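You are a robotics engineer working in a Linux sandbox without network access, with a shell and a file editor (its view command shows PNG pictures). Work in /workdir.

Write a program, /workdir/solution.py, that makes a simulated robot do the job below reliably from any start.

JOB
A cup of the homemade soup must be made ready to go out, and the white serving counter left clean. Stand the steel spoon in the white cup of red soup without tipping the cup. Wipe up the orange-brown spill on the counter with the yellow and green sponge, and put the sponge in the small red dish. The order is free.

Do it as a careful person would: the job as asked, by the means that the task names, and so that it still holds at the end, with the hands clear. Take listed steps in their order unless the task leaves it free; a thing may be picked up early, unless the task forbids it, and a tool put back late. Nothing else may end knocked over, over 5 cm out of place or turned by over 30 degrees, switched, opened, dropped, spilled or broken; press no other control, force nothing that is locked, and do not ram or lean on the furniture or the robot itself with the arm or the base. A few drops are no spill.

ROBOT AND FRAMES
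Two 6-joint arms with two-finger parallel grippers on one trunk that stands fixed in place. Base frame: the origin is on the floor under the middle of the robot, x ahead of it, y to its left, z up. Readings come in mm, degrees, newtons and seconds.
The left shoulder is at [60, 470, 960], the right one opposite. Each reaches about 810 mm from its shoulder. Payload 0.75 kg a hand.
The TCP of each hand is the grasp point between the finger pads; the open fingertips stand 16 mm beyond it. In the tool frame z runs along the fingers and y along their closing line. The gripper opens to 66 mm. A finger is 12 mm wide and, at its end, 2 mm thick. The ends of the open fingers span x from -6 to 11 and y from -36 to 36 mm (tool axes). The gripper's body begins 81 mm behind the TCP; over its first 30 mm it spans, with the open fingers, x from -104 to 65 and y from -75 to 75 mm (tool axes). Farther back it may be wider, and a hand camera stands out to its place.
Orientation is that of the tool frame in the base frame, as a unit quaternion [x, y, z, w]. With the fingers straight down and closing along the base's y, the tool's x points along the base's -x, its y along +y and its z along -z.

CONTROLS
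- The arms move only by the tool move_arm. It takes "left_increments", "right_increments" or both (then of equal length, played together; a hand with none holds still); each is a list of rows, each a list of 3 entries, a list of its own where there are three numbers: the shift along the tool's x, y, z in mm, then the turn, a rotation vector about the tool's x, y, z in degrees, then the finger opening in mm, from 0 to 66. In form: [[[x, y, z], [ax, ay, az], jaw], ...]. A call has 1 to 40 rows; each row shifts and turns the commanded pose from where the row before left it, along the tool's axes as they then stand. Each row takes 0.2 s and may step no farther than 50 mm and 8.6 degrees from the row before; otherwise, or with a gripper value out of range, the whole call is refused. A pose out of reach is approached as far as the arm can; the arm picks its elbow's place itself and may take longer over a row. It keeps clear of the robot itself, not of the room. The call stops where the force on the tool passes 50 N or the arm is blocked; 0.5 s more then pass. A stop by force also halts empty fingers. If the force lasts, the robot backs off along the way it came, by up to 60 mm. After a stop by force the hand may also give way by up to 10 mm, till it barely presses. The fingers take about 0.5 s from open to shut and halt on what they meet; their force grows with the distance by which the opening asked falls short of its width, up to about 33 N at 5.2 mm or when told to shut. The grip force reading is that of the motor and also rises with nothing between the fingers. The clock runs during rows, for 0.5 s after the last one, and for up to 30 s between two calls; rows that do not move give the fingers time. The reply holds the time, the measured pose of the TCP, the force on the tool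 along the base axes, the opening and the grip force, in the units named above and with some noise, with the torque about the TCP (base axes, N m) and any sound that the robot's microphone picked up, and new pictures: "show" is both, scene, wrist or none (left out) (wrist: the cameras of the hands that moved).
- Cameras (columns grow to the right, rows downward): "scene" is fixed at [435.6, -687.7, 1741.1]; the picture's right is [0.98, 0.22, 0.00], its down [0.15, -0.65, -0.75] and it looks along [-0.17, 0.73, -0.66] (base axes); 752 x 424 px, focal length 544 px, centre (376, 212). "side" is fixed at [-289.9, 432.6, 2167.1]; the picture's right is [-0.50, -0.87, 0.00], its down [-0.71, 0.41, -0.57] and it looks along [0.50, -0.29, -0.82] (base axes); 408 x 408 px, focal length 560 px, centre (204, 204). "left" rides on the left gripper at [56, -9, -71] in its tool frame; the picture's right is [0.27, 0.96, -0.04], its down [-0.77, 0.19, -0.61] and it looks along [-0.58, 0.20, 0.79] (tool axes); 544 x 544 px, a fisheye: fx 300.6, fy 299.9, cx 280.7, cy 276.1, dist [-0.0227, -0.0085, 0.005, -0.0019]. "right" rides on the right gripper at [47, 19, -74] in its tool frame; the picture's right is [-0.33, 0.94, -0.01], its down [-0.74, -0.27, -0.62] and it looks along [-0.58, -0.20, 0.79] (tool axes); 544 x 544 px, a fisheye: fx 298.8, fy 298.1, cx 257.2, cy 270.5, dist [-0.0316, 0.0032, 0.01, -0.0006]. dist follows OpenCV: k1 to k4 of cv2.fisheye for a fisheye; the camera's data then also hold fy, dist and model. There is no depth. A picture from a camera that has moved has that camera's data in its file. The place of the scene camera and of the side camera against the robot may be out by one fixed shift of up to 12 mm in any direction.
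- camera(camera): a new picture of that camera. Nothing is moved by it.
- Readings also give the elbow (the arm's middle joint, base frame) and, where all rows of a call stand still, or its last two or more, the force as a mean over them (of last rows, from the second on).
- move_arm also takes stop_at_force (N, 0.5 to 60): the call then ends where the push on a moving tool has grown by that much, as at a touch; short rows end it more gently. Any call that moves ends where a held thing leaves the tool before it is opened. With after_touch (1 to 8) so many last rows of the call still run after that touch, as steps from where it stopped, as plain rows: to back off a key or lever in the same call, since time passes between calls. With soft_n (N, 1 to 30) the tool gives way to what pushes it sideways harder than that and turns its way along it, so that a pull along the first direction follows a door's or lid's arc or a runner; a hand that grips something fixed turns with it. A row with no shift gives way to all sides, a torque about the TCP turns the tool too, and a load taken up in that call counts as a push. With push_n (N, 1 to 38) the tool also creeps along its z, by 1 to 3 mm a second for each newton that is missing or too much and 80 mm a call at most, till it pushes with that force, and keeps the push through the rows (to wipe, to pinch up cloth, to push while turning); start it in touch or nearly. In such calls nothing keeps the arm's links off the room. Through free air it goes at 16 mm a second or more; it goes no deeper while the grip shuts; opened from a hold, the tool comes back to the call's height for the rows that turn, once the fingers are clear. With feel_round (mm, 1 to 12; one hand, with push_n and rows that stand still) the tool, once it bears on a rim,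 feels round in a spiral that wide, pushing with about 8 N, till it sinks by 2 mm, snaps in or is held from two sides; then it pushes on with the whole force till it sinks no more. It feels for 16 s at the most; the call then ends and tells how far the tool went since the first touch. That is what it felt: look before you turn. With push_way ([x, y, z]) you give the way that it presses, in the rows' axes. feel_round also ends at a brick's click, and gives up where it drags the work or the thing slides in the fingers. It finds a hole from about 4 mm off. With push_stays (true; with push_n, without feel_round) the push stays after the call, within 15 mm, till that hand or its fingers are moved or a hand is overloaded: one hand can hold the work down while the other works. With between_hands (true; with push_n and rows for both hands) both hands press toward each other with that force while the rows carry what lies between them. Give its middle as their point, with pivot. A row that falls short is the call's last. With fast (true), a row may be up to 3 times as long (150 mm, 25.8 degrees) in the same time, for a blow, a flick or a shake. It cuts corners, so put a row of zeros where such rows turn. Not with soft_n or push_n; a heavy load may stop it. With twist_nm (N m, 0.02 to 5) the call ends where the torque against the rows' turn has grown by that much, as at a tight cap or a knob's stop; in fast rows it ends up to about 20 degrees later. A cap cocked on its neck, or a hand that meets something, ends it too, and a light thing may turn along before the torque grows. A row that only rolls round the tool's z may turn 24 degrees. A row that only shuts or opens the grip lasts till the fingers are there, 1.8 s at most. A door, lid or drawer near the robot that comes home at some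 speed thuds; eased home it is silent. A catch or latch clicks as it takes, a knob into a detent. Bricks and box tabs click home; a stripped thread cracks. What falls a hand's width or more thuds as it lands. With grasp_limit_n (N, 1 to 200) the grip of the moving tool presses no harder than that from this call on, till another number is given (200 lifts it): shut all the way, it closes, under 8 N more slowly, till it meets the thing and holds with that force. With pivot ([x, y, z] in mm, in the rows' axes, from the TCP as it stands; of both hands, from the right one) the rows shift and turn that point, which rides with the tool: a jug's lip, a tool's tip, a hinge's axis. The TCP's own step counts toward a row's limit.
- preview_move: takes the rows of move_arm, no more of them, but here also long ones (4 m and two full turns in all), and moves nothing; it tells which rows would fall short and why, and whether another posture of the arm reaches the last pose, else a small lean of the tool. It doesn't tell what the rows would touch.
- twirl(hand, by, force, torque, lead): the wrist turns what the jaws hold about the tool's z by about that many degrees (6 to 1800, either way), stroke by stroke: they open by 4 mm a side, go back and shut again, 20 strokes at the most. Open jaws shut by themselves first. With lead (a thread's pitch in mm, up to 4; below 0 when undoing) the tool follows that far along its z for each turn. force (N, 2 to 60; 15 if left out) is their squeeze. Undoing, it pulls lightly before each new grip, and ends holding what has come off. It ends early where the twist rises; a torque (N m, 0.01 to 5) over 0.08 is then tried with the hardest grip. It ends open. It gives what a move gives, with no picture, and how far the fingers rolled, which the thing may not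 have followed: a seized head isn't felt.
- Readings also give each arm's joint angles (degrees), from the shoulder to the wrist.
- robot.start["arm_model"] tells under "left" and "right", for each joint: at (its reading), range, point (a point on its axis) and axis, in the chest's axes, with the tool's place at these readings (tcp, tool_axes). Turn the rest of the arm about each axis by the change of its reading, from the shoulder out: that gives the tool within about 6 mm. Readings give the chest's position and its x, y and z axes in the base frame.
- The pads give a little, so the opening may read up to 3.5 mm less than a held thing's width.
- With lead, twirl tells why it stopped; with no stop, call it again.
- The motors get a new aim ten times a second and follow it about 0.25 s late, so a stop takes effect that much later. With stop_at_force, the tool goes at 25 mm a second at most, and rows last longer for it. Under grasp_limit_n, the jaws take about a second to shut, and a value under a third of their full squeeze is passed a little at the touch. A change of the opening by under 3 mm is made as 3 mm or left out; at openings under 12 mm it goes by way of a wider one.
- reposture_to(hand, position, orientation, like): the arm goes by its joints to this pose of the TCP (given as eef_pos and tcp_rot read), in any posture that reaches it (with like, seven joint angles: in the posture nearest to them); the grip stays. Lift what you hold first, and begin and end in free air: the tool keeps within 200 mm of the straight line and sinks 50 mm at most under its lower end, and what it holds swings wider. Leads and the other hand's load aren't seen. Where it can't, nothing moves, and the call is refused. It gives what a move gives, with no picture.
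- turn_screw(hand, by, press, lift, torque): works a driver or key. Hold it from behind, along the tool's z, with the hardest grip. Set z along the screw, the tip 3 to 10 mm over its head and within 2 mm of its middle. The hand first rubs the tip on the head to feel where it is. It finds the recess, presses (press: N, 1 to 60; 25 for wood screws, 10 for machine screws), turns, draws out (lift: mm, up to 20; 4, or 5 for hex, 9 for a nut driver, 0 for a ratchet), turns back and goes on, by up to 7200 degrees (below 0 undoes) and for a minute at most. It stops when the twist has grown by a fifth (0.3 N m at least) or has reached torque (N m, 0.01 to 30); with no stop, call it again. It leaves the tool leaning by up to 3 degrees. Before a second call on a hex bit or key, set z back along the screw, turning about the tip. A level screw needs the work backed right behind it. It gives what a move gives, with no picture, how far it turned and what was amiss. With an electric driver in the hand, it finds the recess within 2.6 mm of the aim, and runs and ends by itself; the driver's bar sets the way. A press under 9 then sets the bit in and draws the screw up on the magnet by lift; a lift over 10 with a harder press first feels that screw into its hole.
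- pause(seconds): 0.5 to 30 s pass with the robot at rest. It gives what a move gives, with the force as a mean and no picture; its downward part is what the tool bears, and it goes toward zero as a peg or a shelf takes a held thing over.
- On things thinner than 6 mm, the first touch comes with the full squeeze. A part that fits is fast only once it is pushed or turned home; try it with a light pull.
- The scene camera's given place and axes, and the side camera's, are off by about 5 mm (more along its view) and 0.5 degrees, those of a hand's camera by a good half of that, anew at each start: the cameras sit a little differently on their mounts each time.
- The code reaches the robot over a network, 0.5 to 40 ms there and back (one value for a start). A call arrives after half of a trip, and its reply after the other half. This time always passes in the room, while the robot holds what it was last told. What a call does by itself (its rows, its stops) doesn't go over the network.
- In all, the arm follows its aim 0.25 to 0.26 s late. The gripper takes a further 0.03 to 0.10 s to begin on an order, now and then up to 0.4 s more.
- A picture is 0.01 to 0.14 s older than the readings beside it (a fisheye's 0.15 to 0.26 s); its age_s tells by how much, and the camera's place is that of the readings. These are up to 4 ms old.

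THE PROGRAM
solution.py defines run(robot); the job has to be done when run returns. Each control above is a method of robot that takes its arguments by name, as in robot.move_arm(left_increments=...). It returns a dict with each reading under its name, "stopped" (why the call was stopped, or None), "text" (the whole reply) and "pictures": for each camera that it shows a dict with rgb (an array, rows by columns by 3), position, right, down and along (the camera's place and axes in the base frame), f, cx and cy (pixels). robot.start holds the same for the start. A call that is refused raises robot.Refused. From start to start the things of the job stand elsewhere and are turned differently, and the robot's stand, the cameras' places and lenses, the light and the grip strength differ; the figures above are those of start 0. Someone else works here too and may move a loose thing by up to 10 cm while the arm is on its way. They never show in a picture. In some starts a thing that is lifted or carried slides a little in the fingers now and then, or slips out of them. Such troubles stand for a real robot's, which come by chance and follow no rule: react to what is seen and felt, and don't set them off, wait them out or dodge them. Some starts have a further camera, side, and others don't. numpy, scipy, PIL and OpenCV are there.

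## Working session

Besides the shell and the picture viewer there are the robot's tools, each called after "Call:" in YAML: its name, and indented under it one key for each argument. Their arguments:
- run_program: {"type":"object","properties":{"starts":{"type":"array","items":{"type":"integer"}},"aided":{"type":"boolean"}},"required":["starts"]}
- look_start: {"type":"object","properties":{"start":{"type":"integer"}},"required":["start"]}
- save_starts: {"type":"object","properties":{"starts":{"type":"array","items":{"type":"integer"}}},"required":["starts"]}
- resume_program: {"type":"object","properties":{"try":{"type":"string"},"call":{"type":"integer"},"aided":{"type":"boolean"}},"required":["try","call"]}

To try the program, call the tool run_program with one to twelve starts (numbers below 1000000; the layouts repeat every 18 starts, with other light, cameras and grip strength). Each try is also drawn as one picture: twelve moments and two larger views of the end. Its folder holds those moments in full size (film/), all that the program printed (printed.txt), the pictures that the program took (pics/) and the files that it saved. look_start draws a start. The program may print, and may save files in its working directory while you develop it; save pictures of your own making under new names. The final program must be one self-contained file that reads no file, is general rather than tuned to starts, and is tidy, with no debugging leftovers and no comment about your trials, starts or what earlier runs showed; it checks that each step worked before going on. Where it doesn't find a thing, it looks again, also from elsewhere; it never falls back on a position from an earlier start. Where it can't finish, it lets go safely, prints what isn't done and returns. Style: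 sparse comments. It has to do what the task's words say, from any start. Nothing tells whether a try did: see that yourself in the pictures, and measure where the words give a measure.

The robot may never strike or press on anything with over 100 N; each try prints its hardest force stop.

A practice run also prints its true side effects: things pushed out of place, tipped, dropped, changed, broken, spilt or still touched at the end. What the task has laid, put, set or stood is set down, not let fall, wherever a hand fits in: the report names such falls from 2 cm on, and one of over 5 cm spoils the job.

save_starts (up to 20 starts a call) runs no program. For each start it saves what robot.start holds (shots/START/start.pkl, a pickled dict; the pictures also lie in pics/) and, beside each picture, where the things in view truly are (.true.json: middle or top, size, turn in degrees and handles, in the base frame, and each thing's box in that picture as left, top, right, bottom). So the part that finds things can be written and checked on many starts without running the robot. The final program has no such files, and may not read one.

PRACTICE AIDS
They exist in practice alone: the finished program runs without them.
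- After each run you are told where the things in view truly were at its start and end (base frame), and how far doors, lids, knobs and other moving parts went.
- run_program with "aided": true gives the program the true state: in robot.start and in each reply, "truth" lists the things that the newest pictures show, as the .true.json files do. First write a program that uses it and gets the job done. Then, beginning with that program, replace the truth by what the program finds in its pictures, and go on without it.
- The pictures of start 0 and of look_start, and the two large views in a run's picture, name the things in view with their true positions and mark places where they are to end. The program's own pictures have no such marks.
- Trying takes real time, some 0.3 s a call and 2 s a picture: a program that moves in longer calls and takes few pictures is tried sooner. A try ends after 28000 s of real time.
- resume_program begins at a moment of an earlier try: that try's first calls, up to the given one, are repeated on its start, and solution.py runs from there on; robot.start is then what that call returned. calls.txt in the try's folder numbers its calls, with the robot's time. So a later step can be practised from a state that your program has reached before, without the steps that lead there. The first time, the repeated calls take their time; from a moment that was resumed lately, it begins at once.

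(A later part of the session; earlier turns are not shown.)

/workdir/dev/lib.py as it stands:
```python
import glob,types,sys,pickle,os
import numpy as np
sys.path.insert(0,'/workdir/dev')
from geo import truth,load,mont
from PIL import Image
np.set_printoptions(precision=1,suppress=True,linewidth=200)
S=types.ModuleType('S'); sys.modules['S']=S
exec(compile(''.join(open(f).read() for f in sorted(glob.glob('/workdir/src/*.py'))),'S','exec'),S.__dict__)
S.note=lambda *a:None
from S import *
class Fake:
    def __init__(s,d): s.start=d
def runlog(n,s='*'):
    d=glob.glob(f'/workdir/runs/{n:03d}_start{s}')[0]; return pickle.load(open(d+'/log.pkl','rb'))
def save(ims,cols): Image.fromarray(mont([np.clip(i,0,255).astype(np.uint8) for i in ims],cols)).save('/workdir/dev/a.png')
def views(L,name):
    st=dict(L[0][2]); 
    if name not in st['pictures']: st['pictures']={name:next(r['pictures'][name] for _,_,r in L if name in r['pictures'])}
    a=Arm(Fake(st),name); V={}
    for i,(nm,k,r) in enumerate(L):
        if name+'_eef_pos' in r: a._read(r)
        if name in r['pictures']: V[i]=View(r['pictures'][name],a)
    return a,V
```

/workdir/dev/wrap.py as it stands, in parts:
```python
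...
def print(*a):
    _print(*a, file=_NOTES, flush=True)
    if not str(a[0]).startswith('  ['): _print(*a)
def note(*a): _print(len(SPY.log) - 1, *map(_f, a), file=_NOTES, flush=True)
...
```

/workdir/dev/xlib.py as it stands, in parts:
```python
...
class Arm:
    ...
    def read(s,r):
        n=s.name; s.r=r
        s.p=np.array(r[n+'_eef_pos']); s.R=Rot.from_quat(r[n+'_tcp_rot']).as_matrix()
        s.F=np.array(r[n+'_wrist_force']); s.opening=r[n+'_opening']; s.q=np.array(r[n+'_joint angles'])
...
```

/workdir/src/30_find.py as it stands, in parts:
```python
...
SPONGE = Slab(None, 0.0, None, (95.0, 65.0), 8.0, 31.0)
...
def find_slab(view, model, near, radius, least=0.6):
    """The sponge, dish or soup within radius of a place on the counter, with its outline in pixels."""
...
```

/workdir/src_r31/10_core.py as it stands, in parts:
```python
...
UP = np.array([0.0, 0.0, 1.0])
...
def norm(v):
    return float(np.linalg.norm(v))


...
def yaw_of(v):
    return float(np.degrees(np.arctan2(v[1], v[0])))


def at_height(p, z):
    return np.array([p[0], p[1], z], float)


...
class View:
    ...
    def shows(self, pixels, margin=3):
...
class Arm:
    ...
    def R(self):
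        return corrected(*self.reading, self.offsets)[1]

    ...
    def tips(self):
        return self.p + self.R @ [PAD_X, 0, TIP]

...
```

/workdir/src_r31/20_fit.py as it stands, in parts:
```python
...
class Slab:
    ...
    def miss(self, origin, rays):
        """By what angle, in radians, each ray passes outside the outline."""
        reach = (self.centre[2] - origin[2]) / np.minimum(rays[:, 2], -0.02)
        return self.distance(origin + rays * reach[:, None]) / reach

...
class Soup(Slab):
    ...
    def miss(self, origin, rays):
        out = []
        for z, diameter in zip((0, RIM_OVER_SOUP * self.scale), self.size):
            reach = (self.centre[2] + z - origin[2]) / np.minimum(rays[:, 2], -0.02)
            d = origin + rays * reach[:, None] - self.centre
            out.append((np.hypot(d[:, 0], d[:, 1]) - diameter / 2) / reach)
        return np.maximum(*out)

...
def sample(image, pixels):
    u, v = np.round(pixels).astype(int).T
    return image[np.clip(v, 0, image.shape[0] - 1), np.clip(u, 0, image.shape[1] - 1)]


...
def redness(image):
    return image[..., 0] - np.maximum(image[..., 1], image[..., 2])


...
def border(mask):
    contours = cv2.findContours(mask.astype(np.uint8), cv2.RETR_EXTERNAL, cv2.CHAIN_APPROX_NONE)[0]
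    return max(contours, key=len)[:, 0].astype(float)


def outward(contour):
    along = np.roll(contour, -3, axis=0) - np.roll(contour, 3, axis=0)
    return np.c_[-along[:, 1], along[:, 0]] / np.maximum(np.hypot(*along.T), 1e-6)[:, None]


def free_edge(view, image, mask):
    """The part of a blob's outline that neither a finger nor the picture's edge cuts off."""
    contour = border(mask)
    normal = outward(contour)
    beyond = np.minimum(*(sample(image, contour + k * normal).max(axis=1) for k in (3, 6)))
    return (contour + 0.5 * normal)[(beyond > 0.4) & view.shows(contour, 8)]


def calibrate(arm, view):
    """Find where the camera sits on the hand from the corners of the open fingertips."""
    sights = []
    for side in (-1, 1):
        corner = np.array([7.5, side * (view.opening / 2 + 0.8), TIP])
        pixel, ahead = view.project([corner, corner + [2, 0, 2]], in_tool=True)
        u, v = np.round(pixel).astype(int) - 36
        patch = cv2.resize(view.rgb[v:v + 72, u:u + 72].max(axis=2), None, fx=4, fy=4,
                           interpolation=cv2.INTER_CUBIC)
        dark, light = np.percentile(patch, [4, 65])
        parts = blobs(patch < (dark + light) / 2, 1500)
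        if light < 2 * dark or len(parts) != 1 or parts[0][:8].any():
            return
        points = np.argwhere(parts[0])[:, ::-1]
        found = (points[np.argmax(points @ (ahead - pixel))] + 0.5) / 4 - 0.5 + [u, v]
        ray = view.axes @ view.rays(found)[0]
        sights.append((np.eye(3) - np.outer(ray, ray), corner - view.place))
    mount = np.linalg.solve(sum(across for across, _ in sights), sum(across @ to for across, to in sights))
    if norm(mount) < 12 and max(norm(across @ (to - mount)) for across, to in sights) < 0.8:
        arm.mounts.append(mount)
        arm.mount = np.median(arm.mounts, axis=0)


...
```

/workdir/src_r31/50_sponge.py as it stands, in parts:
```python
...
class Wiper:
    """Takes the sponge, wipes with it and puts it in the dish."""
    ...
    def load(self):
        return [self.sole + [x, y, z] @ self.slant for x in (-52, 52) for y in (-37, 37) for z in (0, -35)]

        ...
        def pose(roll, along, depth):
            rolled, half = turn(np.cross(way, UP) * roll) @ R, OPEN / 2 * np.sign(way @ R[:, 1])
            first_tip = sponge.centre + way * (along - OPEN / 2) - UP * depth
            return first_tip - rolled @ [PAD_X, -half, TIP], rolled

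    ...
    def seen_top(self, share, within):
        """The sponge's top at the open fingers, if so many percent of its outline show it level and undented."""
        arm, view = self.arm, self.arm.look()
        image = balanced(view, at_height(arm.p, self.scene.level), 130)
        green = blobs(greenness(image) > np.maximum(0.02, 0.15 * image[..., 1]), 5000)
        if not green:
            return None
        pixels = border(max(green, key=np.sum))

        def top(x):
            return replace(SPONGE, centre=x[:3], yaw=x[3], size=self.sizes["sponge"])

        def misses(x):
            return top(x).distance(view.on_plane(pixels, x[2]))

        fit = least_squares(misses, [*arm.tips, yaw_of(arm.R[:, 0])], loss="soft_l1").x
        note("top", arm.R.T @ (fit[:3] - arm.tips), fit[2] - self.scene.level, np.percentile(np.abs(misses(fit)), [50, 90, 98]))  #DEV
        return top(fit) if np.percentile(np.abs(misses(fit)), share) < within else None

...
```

View /workdir/dev/a.png

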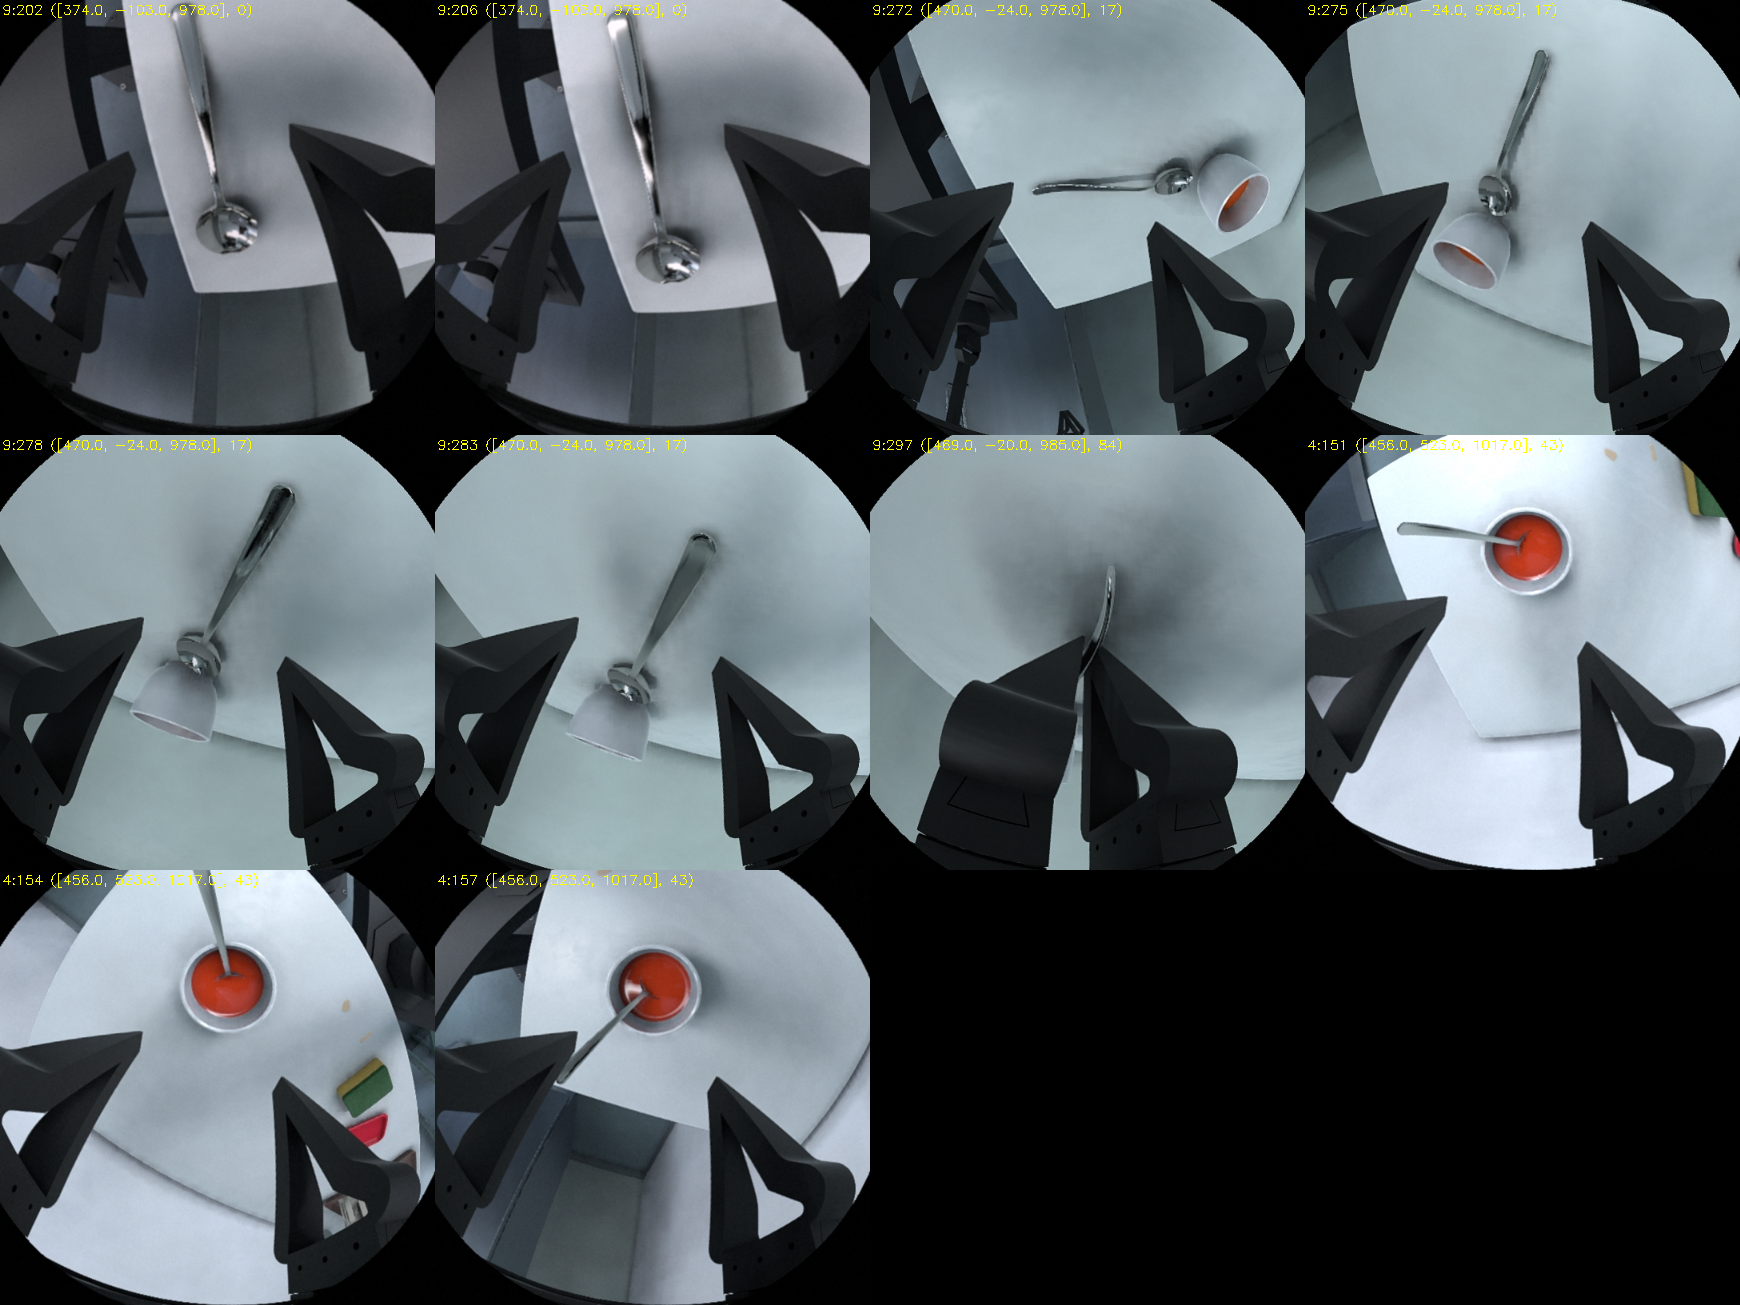

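```bash
cd /workdir && diff -rq src src_r31; sed -n '/^def spoon_height/,$p' src/30_find.py
```

```text
Files src/30_find.py and src_r31/30_find.py differ
def spoon_height(along):
    return np.interp(along, [-88, -60, 25, 42, 88], [2, 3, 17, 14, 16])


def handle_width(along):
    return np.interp(along, [-83, 30], [11.4, 5.5])


def spoon_parts(yaw, cell, eye):
    """Masks of the bowl's flanks, the halves of the handle and the bare counter beside these,
    as they appear at half the spoon's height from a place relative to its middle."""
    steps = np.arange(-SPOON_FIELD, SPOON_FIELD + cell, cell)
    x, y = np.meshgrid(steps, steps)
    (c, s, _), height = heading(yaw), 9.0
    for _ in range(4):
        k = (eye[2] - height) / (eye[2] - 9)
        a, b = eye[0] + (x - eye[0]) * k, eye[1] + (y - eye[1]) * k
        u, v = a * c + b * s, b * c - a * s
        height = spoon_height(u)
    bowl, handle = np.hypot(u - 65, v) - 23, np.hypot(u - np.clip(u, -83, 42), v) - handle_width(u) / 2
    gap = np.minimum(bowl, handle)
    beside = (gap > 2 + cell) & (gap < 13)
    parts = ((bowl < 0) & (v > 8), (bowl < 0) & (v < -8), (handle < 0) & (u < -25), (handle < 0) & (u >= -25),
             beside & (u > 35), beside & (u <= 35))
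    return [(part / part.sum()).astype(np.float32) for part in parts]


def find_spoon(view, near, radius):
    """The spoon, by its shape in the glints and dark lines that steel makes on the plain counter."""
    cell = 2.0
    image, places = top_view(view, near, radius + SPOON_FIELD, near[2] + 9, cell)
    plain = background(image, 70 / cell)
    grey = image.mean(axis=2) / plain.mean(axis=2)
    detail = cv2.GaussianBlur(np.abs(grey - cv2.GaussianBlur(grey, (0, 0), 3.5 / cell)), (0, 0), 1.2 / cell)
    marks = np.clip(np.maximum((detail - 0.012) / 0.05, (np.abs(grey - 1) - 0.15) / 0.2), 0, 1).astype(np.float32)
    foreign = ~bare(plain) | (np.ptp(image / plain, axis=2) > 0.2) | (image.max(axis=2) == 0)
    foreign |= ndimage.binary_opening(image.max(axis=2) < 0.4, np.ones((int(26 / cell),) * 2))
    steel, cluttered = marks * ~foreign, np.where(foreign, np.float32(0.7), marks)
    best, eye, half = None, view.pose()[0] - near, int(SPOON_FIELD / cell)
    for yaw in np.arange(0, 360, 5.0):
        left, right, end, neck, round_bowl, round_handle = (
            cv2.matchTemplate(source, part, cv2.TM_CCORR)
            for source, part in zip([steel] * 4 + [cluttered] * 2, spoon_parts(yaw, cell, eye)))
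        parts = np.array([np.minimum(left, right) - round_bowl, end - round_handle, neck - round_handle])
        score = np.minimum((parts.mean(axis=0) + parts.min(axis=0)) / 2, 1.5 * parts[0])
        i, j = np.unravel_index(np.argmax(score), score.shape)
        if best is None or score[i, j] > best.score:
            best = Spoon(at_height(places[i + half, j + half], near[2]), yaw, score[i, j])
    return best if best.score > 0.25 else None


def handle_outline(gap):
    """Points so far outside the handle's end and its two sides, from the place under the spoon's middle."""
    u = np.linspace(-80, -25, 14)
    end = [[-83, 0, 2] + heading(a) * (handle_width(-83) / 2 + gap) for a in np.linspace(115, 245, len(u))]
    return np.array([end] + [np.c_[u, side * (handle_width(u) / 2 + gap), spoon_height(u)] for side in (-1, 1)])


def handle_scores(view, places, axes, gap):
    """For each pose of the spoon, how well the picture has edges on the handle's outline and none beside it."""
    grey = view.rgb.mean(axis=2)
    edges = np.clip((np.hypot(*np.gradient(grey / np.percentile(grey, 85))) - 0.01) / 0.03, 0, 1).astype(np.float32)
    outlines = np.array([handle_outline(gap * k) for k in (0, 1, 1.7)])
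    points = places[:, None] + outlines.reshape(-1, 3) @ np.swapaxes(axes, -1, -2)
    pixels = view.project(points.reshape(-1, 3)).astype(np.float32).reshape(len(places), -1, 2)
    found = cv2.remap(edges, pixels, None, cv2.INTER_LINEAR).reshape(-1, *outlines.shape[:3]).mean(axis=3)
    parts = found[:, 0] - found[:, 1:].mean(axis=1)
    return (parts.mean(axis=1) + parts.min(axis=1)) / 2


def trace_spoon(view, near, yaw):
    """The lying spoon's exact place, from a near picture."""
    shifts = np.array(list(product(np.arange(-26, 26.1), np.arange(-18, 18.1), [0])))
    fits = []
    for angle in yaw + np.arange(-9, 9.1):
        axes = turn([0, 0, angle])
        scores = handle_scores(view, near + shifts @ axes.T, axes, 3.3)
        fits.append(Spoon(near + axes @ shifts[scores.argmax()], angle, scores.max()))
    best = max(fits, key=lambda spoon: spoon.score)
    return best if best.score > 0.38 else None


def spoon_in_soup(view, soup):
    """Whether something as slim as the spoon's neck rises out of the soup toward the rim."""
    image = balanced(view, at_height(soup.centre, soup.counter), 130)
    pixels = np.argwhere(np.ones(image.shape[:2]))[:, ::-1]
    origin, axes = view.pose()
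    reach = norm(soup.centre - origin)
    inside = (soup.miss(origin, view.rays(pixels) @ axes.T) * reach < -2.5).reshape(image.shape[:2])
    purity = redness(image) / np.maximum(image.max(axis=2), 0.01)
    if not inside.any() or np.median(purity[inside]) < 0.33:
        return False
    for mask in blobs(ndimage.binary_closing(inside & (purity < 0.7 * np.median(purity[inside])), iterations=2), 12):
        length, width = extent(view.on_plane(border(mask), soup.centre[2]))[2]
        note("neck", length, width)  #DEV
        if length > 14 and 2 < width < 22 and (ndimage.binary_dilation(mask, iterations=3) & ~inside).any():
            return True
    return False
```

```bash
cd /workdir && grep -H " top " runs/031_*/notes.txt | sed 's/runs.031_start//; s/.notes.txt//' | cut -c1-70 | paste - - | head -50
```

```text
10:43 top [6.4 16.7 -85.6] 92.3 [0.0 0.0 0.0]	10:47 top [7.6 19.2 -85.6] 92.3 [0.0 0.0 0.0]
10:51 top [5.7 -1.7 -85.6] 92.3 [0.0 0.0 0.0]	12:38 top [-3.5 -0.2 -20.5] 30.0 [0.2 0.5 0.8]
12:94 top [-5.5 -0.3 21.9] 29.1 [0.1 0.3 0.5]	13:39 top [-2.4 -0.1 -22.4] 29.7 [0.2 0.6 0.8]
13:87 top [-0.2 1.4 18.9] 29.4 [0.1 0.4 0.7]	14:48 top [-13.6 5.5 -82.5] 89.2 [0.0 0.0 0.0]
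14:55 top [-11.1 10.4 -83.1] 88.8 [0.0 0.0 0.0]	14:60 top [-12.2 10.1 -82.2] 90.5 [0.0 0.0 0.0]
14:76 top [-0.2 -0.7 13.9] 29.6 [0.1 0.3 0.4]	14:108 top [-0.2 0.5 -21.5] 30.5 [0.1 0.4 0.6]
14:164 top [-0.9 -0.3 17.1] 31.0 [0.1 0.3 0.4]	16:42 top [-2.7 0.2 -83.8] 92.3 [0.0 0.0 0.0]
17:41 top [2.5 9.2 -85.4] 91.0 [0.0 0.0 0.0]	17:48 top [3.0 13.4 -85.7] 91.2 [0.0 0.0 0.0]
17:55 top [1.2 10.7 -85.7] 91.0 [0.0 0.0 0.0]	17:69 top [3.9 -2.2 15.7] 28.1 [0.1 0.3 0.4]
17:101 top [-0.1 -0.3 -21.6] 29.2 [0.1 0.5 0.7]	17:149 top [2.0 -0.9 14.3] 32.2 [0.1 0.4 0.6]
4:50 top [0.5 -1.3 -86.5] 94.6 [0.0 0.0 0.0]	5:42 top [-1.8 -0.6 -23.6] 30.6 [0.1 0.7 1.0]
5:95 top [0.7 -0.3 15.0] 31.5 [0.2 0.3 0.4]	6:45 top [7.2 18.7 -93.1] 98.1 [0.0 0.0 0.0]
6:52 top [5.5 16.1 -93.1] 99.0 [0.0 0.0 0.0]	6:57 top [3.1 10.5 -93.1] 100.8 [0.0 0.0 0.0]
6:72 top [2.2 0.7 11.7] 28.5 [0.1 0.3 0.5]	6:106 top [-2.3 1.1 -22.1] 30.4 [0.2 0.7 0.9]
6:156 top [-4.8 -0.5 14.9] 31.6 [0.2 0.4 0.7]	7:41 top [-3.8 21.8 -90.5] 97.5 [0.0 0.0 0.0]
7:45 top [-4.8 19.6 -90.2] 97.7 [0.0 0.0 0.0]	7:49 top [-5.4 18.0 -90.3] 97.8 [0.0 0.0 0.0]
7:65 top [-0.9 0.1 14.7] 29.1 [0.1 0.3 0.4]	7:103 top [-2.8 1.4 -22.8] 30.4 [0.1 0.5 0.7]
7:154 top [-0.7 1.2 16.0] 31.7 [0.1 0.3 0.5]	8:41 top [-2.4 0.0 -23.0] 31.1 [0.1 0.5 0.7]
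8:91 top [-4.6 -0.1 20.6] 29.6 [0.1 0.3 0.5]	9:44 top [5.4 15.2 -88.7] 98.0 [0.0 0.0 0.0]
9:49 top [-0.3 0.7 -21.6] 30.3 [0.1 0.5 0.6]	9:107 top [-3.2 0.2 16.7] 29.4 [0.2 0.5 0.7]
```

```bash
cd /workdir && python3 - <<'E'
p='src/50_sponge.py'; s=open(p).read()
old=s[s.index("        pixels = border(max(green, key=np.sum))"):s.index('        note("top"')]
new='''        origin, axes = view.pose()
        rays = view.rays(border(max(green, key=np.sum))) @ axes.T

        def top(x):
            return replace(SPONGE, centre=arm.tips + x[:3], yaw=yaw_of(arm.R[:, 0]) + x[3], size=self.sizes["sponge"])

        def misses(x):
            return top(x).miss(origin, rays) * norm(arm.tips - origin)

        limits = np.array([60, 60, 40, 60])
        fit = least_squares(misses, np.zeros(4), loss="soft_l1", bounds=(-limits, limits)).x
'''
s=s.replace(old,new).replace('note("top", arm.R.T @ (fit[:3] - arm.tips), fit[2] - self.scene.level,','note("top", arm.R.T @ fit[:3], arm.tips[2] + fit[2] - self.scene.level,')
open(p,'w').write(s)
p='src/20_fit.py'; s=open(p).read()
old=s[s.index("def free_edge"):s.index("def calibrate")]
new='''def free_edge(view, image, mask):
    """The part of a convex thing's outline that neither a finger, the spoon nor the picture's edge cuts off."""
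    contour = border(mask)
    normal, hull = outward(contour), cv2.convexHull(contour.astype(np.float32))
    no_finger = (image.max(axis=2) > 0.4) | (redness(image) > np.maximum(0.03, 0.25 * image[..., 0]))
    free = sample(no_finger, contour + 4 * normal) & sample(no_finger, contour + 7 * normal) & view.shows(contour, 8)
    free &= np.array([cv2.pointPolygonTest(hull, tuple(point), True) < 3 for point in contour])
    return (contour + 0.5 * normal)[free]


'''
open(p,'w').write(s.replace(old,new))
E
cd dev && cat > t27.py <<'E'
from lib import *
import re
from types import SimpleNamespace as NS
for d in sorted(glob.glob('/workdir/runs/031_*')):
    L=pickle.load(open(d+'/log.pkl','rb')); N=open(d+'/notes.txt').read().split('\n'); a,V=views(L,'left')
    for i in V:
        if V[i].opening>60 and i<20: calibrate(a,V[i])
    out=[]
    for l in N:
        m=re.match(r'(\d+) (sponge|dish) \d \[(.*?)\] \S+ \[(.*?)\] \[(.*?)\] miss (\S+)',l)
        if m and float(m[6])<1.6:
            a.offsets=np.array(m[5].split(),float); c=np.array(m[3].split(),float); lvl=c[2]-(31 if m[2]=='sponge' else 12.5)
            if m[2]=='sponge': size=np.array(m[4].split(),float)
            else: dish=at_height(c,lvl)
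        m=re.match(r'(\d+) top',l)
        if m:
            i=int(m[1]); a.reading=V[i].reading; a.look=lambda:V[i]; w=Wiper(NS(level=lvl)); w.arm=a; w.sizes['sponge']=size
            S.note=lambda *x:out.append('%d %s %.1f %s'%(i,x[1],x[2],x[3])); w.seen_top(98,4.5)
    print(d[-2:],' | '.join(out))
    if d[-2:] in('t8','t9'):
        for i in (96,104,108,113) if d[-1]=='8' else (112,): f=find_slab(V[i],SPONGE,dish+UP*4,200); print('   ',i,f and (f[0].centre-dish,f[0].size,len(f[1])))
E
python3 t27.py
```

```text
10 43 [  0.4  -0.3 -23.6] 30.9 [0.2 0.5 0.6] | 47 [  0.5   0.3 -23.8] 31.0 [0.2 0.5 0.6] | 51 [  0.5   0.5 -23.8] 31.1 [0.2 0.5 0.6]
12 38 [ -3.5  -0.2 -20.5] 29.6 [0.2 0.5 0.9] | 94 [-5.5 -0.3 22. ] 28.9 [0.1 0.3 0.3]
13 39 [ -2.4  -0.1 -22.3] 30.0 [0.2 0.7 1. ] | 87 [-0.2  1.4 18.9] 29.0 [0.1 0.3 0.5]
14 48 [ -2.4   0.7 -23.1] 30.4 [0.2 0.4 0.6] | 55 [ -3.8   0.6 -24.4] 30.7 [0.2 0.4 0.6] | 60 [ -2.9   0.1 -21.9] 30.6 [0.2 0.4 0.6] | 76 [-0.2 -0.7 13.8] 30.1 [0.1 0.3 0.4] | 108 [ -0.2   0.5 -21.6] 30.5 [0.1 0.5 0.7] | 164 [-0.9 -0.3 17. ] 31.3 [0.1 0.2 0.3]
16 42 [ -0.3   0.3 -23.5] 32.0 [0.2 0.8 1.2]
17 41 [  2.2  -0.9 -23.7] 30.3 [0.2 0.6 0.8] | 48 [  0.6   0.4 -23.5] 30.0 [0.2 0.6 0.9] | 55 [  1.3  -0.5 -23.9] 30.2 [0.2 0.6 0.8] | 69 [ 3.8 -2.1 15.6] 29.2 [0.1 0.3 0.3] | 101 [ -0.   -0.2 -21.7] 30.3 [0.2 0.5 0.7] | 149 [ 2.  -0.8 14.1] 32.6 [0.1 0.3 0.4]
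t4 50 [ -0.    0.8 -22.6] 31.0 [0.2 0.6 1. ]
t5 42 [ -1.9  -0.6 -23.5] 31.0 [0.2 0.9 1.2] | 95 [ 0.6 -0.3 15.1] 31.6 [0.1 0.3 0.4]
t6 45 [  2.9   1.8 -24.6] 31.2 [0.2 0.6 1. ] | 52 [  2.2   0.9 -23.3] 30.7 [0.2 0.6 1. ] | 57 [  2.1   1.8 -21.3] 30.5 [0.2 0.5 1.1] | 72 [ 2.   0.8 11.8] 29.8 [0.1 0.3 0.4] | 106 [ -2.5   1.2 -21.9] 31.1 [0.2 0.7 1. ] | 156 [-4.9 -0.4 15.1] 31.3 [0.1 0.4 0.5]
t7 41 [  0.    1.3 -23.2] 30.7 [0.2 0.6 0.9] | 45 [ -0.1   0.2 -22.4] 30.5 [0.2 0.5 1. ] | 49 [ -0.2   0.1 -22.6] 30.6 [0.2 0.6 1. ] | 65 [-1.  -0.  14.7] 29.5 [0.1 0.2 0.3] | 103 [ -2.9   1.3 -22.8] 31.5 [0.2 0.5 0.8] | 154 [-0.8  1.2 16. ] 32.1 [0.1 0.2 0.4]
t8 41 [ -2.3  -0.  -23.1] 31.3 [0.2 0.5 0.8] | 91 [-4.6 -0.1 20.6] 29.4 [0.1 0.3 0.3]
    96 (array([-3.8, -0.3, 35. ]), array([92.8, 63.5]), 412)
    104 (array([-5.5, -0.5, 35. ]), array([92.4, 63.2]), 376)
    108 (array([-3.3, -0.2, 35. ]), array([92.5, 63.3]), 480)
    113 (array([-5.4, -0.5, 35. ]), array([92.4, 63.2]), 392)
t9 44 [  0.2   0.4 -23.4] 32.4 [0.3 0.6 0.8] | 49 [ -0.3   0.7 -21.5] 30.0 [0.1 0.4 0.6] | 107 [-3.2  0.2 16.8] 29.0 [0.1 0.3 0.5]
    112 (array([-2.9, -0.7, 35. ]), array([93.2, 63.5]), 423)
```

```bash
cd /workdir && ls runs/031_start4; sed -n '/031_start4/,/031_start5/p' /tmp/s.txt | grep -E "MOVED|thud|short|blocked" | cut -c1-200; cd dev; python3 - <<'E'
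from lib import *
L=runlog(31,4); last={}
for i,(n,k,r) in enumerate(L):
    for t in r.get('truth') or []:
        if 'centre' in t and t['name'] not in('sponge','soup spoon'):
            key=t['name']; c=np.array(t['centre'])
            if key in last and 3<norm(c-last[key][1])<90 and 'mug' not in key: print('moved',key,last[key][0],i,last[key][1],c)
            last[key]=(i,c)
for i in range(157,len(L)):
    n,k,r=L[i]
    if n=='move_arm' and len(list(k.values())[0])>1:
        a=list(k)[0].split('_')[0]; print(i,a,len(list(k.values())[0]),r[a+'_eef_pos'],r[a+'_joint angles'])
E
```

```text
calls.txt
film
film.png
log.pkl
notes.txt
pics
printed.txt
solution.py
   MOVED sponge 191 192 [-18. -66.   0.] hand was at 485
   MOVED red sponge dish 191 216 [  54. -105.    0.] hand was at 354
moved green plastic tub 239 240 [ 184. 1059. 1031.] [ 245. 1015. 1031.]
moved brown serving tray 239 240 [338. 945. 963.] [412. 903. 963.]
moved cup rack 239 240 [ 405.  908. 1015.] [ 480.  868. 1015.]
158 left 3 [463.5, 560.5, 1158.5] [-13.8, 17.6, 0.0, 46.7, 2.8, 116.9, -56.9]
159 left 2 [457.0, 558.8, 1187.1] [-13.8, 18.6, 0.0, 38.9, 2.9, 122.0, -56.9]
162 left 18 [172.6, 117.1, 1102.4] [71.0, 3.3, 0.0, 78.0, 2.6, 99.5, -67.2]
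165 left 33 [282.7, 33.4, 1099.9] [61.9, 30.2, 0.0, 38.3, 2.9, 109.1, 109.7]
168 left 3 [282.9, 33.5, 1099.9] [61.9, 30.2, 0.0, 38.3, 2.9, 109.1, 109.8]
169 left 2 [283.0, 33.7, 1118.6] [61.8, 33.6, 0.0, 28.5, 2.9, 115.2, 110.3]
170 left 18 [433.5, 552.0, 1210.6] [-13.4, 9.4, 0.0, 47.8, 2.1, 116.3, -42.2]
173 left 15 [431.1, 569.5, 1207.7] [-16.4, 9.8, 0.0, 47.9, 3.0, 116.2, 44.9]
176 left 12 [272.4, 599.0, 1207.0] [-33.4, -14.4, 0.0, 76.3, 3.0, 118.0, -41.6]
179 left 15 [261.5, 612.7, 1207.3] [-37.4, -14.4, 0.0, 76.3, 3.0, 118.3, 44.1]
182 left 10 [148.4, 837.3, 1209.8] [-77.9, 11.0, 0.0, 45.4, 3.2, 120.2, -42.0]
185 left 13 [-79.8, 1083.9, 1086.6] [-104.0, 41.0, 0.0, 28.1, 3.8, 78.3, -18.1]
188 left 3 [-79.8, 1084.0, 1086.6] [-104.0, 41.0, 0.0, 28.1, 3.8, 78.3, -18.0]
192 left 40 [556.8, 467.2, 1088.7] [-0.9, 20.9, 0.0, 56.7, 2.9, 90.5, -47.1]
193 left 28 [176.7, 110.0, 1096.0] [70.6, 5.1, 0.0, 76.9, 2.7, 99.4, -67.6]
196 left 10 [194.0, 148.9, 1096.9] [65.8, -0.8, 0.0, 84.0, 2.6, 98.4, -19.1]
199 left 10 [236.6, 39.1, 1100.9] [66.6, 25.5, 0.0, 46.0, 2.8, 109.0, -70.7]
202 left 40 [215.3, -46.0, 1000.6] [72.2, 43.0, 0.0, 35.2, 2.9, 102.6, 155.6]
205 left 3 [215.4, -46.4, 1000.6] [72.2, 43.0, 0.0, 35.2, 2.9, 102.5, 155.7]
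206 left 2 [215.7, -47.8, 1017.3] [72.3, 45.5, 0.0, 27.1, 2.8, 107.8, 156.0]
207 left 6 [219.3, -7.2, 1081.3] [70.6, 36.1, 0.0, 31.7, 2.7, 112.0, 154.1]
210 left 40 [303.7, 30.5, 1078.3] [60.1, 35.5, 0.0, 33.4, 2.3, 111.2, -74.8]
211 left 7 [315.9, 38.4, 1082.3] [58.5, 35.0, 0.0, 33.4, 2.4, 111.0, -110.1]
214 left 3 [315.9, 38.4, 1082.3] [58.5, 35.0, 0.0, 33.4, 2.4, 111.0, -110.1]
216 left 22 [433.3, 555.0, 1207.3] [-14.0, 9.0, 0.0, 49.0, 2.4, 115.5, -43.0]
219 left 15 [431.8, 570.0, 1205.1] [-16.4, 9.5, 0.0, 48.8, 2.8, 115.6, 44.6]
222 left 12 [272.4, 597.6, 1208.5] [-33.1, -14.5, 0.0, 76.1, 2.9, 118.0, -41.1]
225 left 15 [262.3, 612.5, 1207.0] [-37.2, -14.6, 0.0, 76.5, 2.8, 118.0, 44.1]
228 left 10 [148.9, 836.4, 1208.2] [-77.8, 10.2, 0.0, 46.9, 3.1, 119.1, -42.0]
231 left 15 [131.7, 840.3, 1210.4] [-80.7, 10.7, 0.0, 45.7, 3.5, 119.9, 45.0]
234 left 17 [297.2, 945.3, 1100.9] [-64.7, 28.2, 0.0, 42.8, 3.2, 93.5, 166.8]
237 left 27 [282.0, 987.4, 1101.8] [-67.8, 31.9, 0.0, 37.7, 3.0, 89.1, -12.3]
240 left 25 [301.9, 947.2, 1092.1] [-64.1, 29.3, 0.0, 42.7, 2.7, 93.3, 158.3]
243 left 14 [428.1, 882.0, 1097.3] [-49.0, 33.4, 0.0, 35.0, 2.1, 94.5, 106.3]
244 left 3 [427.7, 882.1, 1097.3] [-49.0, 33.4, 0.0, 35.0, 2.2, 94.5, 106.6]
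246 left 3 [427.6, 882.2, 1097.3] [-49.0, 33.4, 0.0, 35.0, 2.2, 94.5, 106.6]
248 left 24 [308.7, 459.3, 1168.9] [1.3, -17.1, 0.0, 86.8, 1.6, 110.7, 3.4]
```

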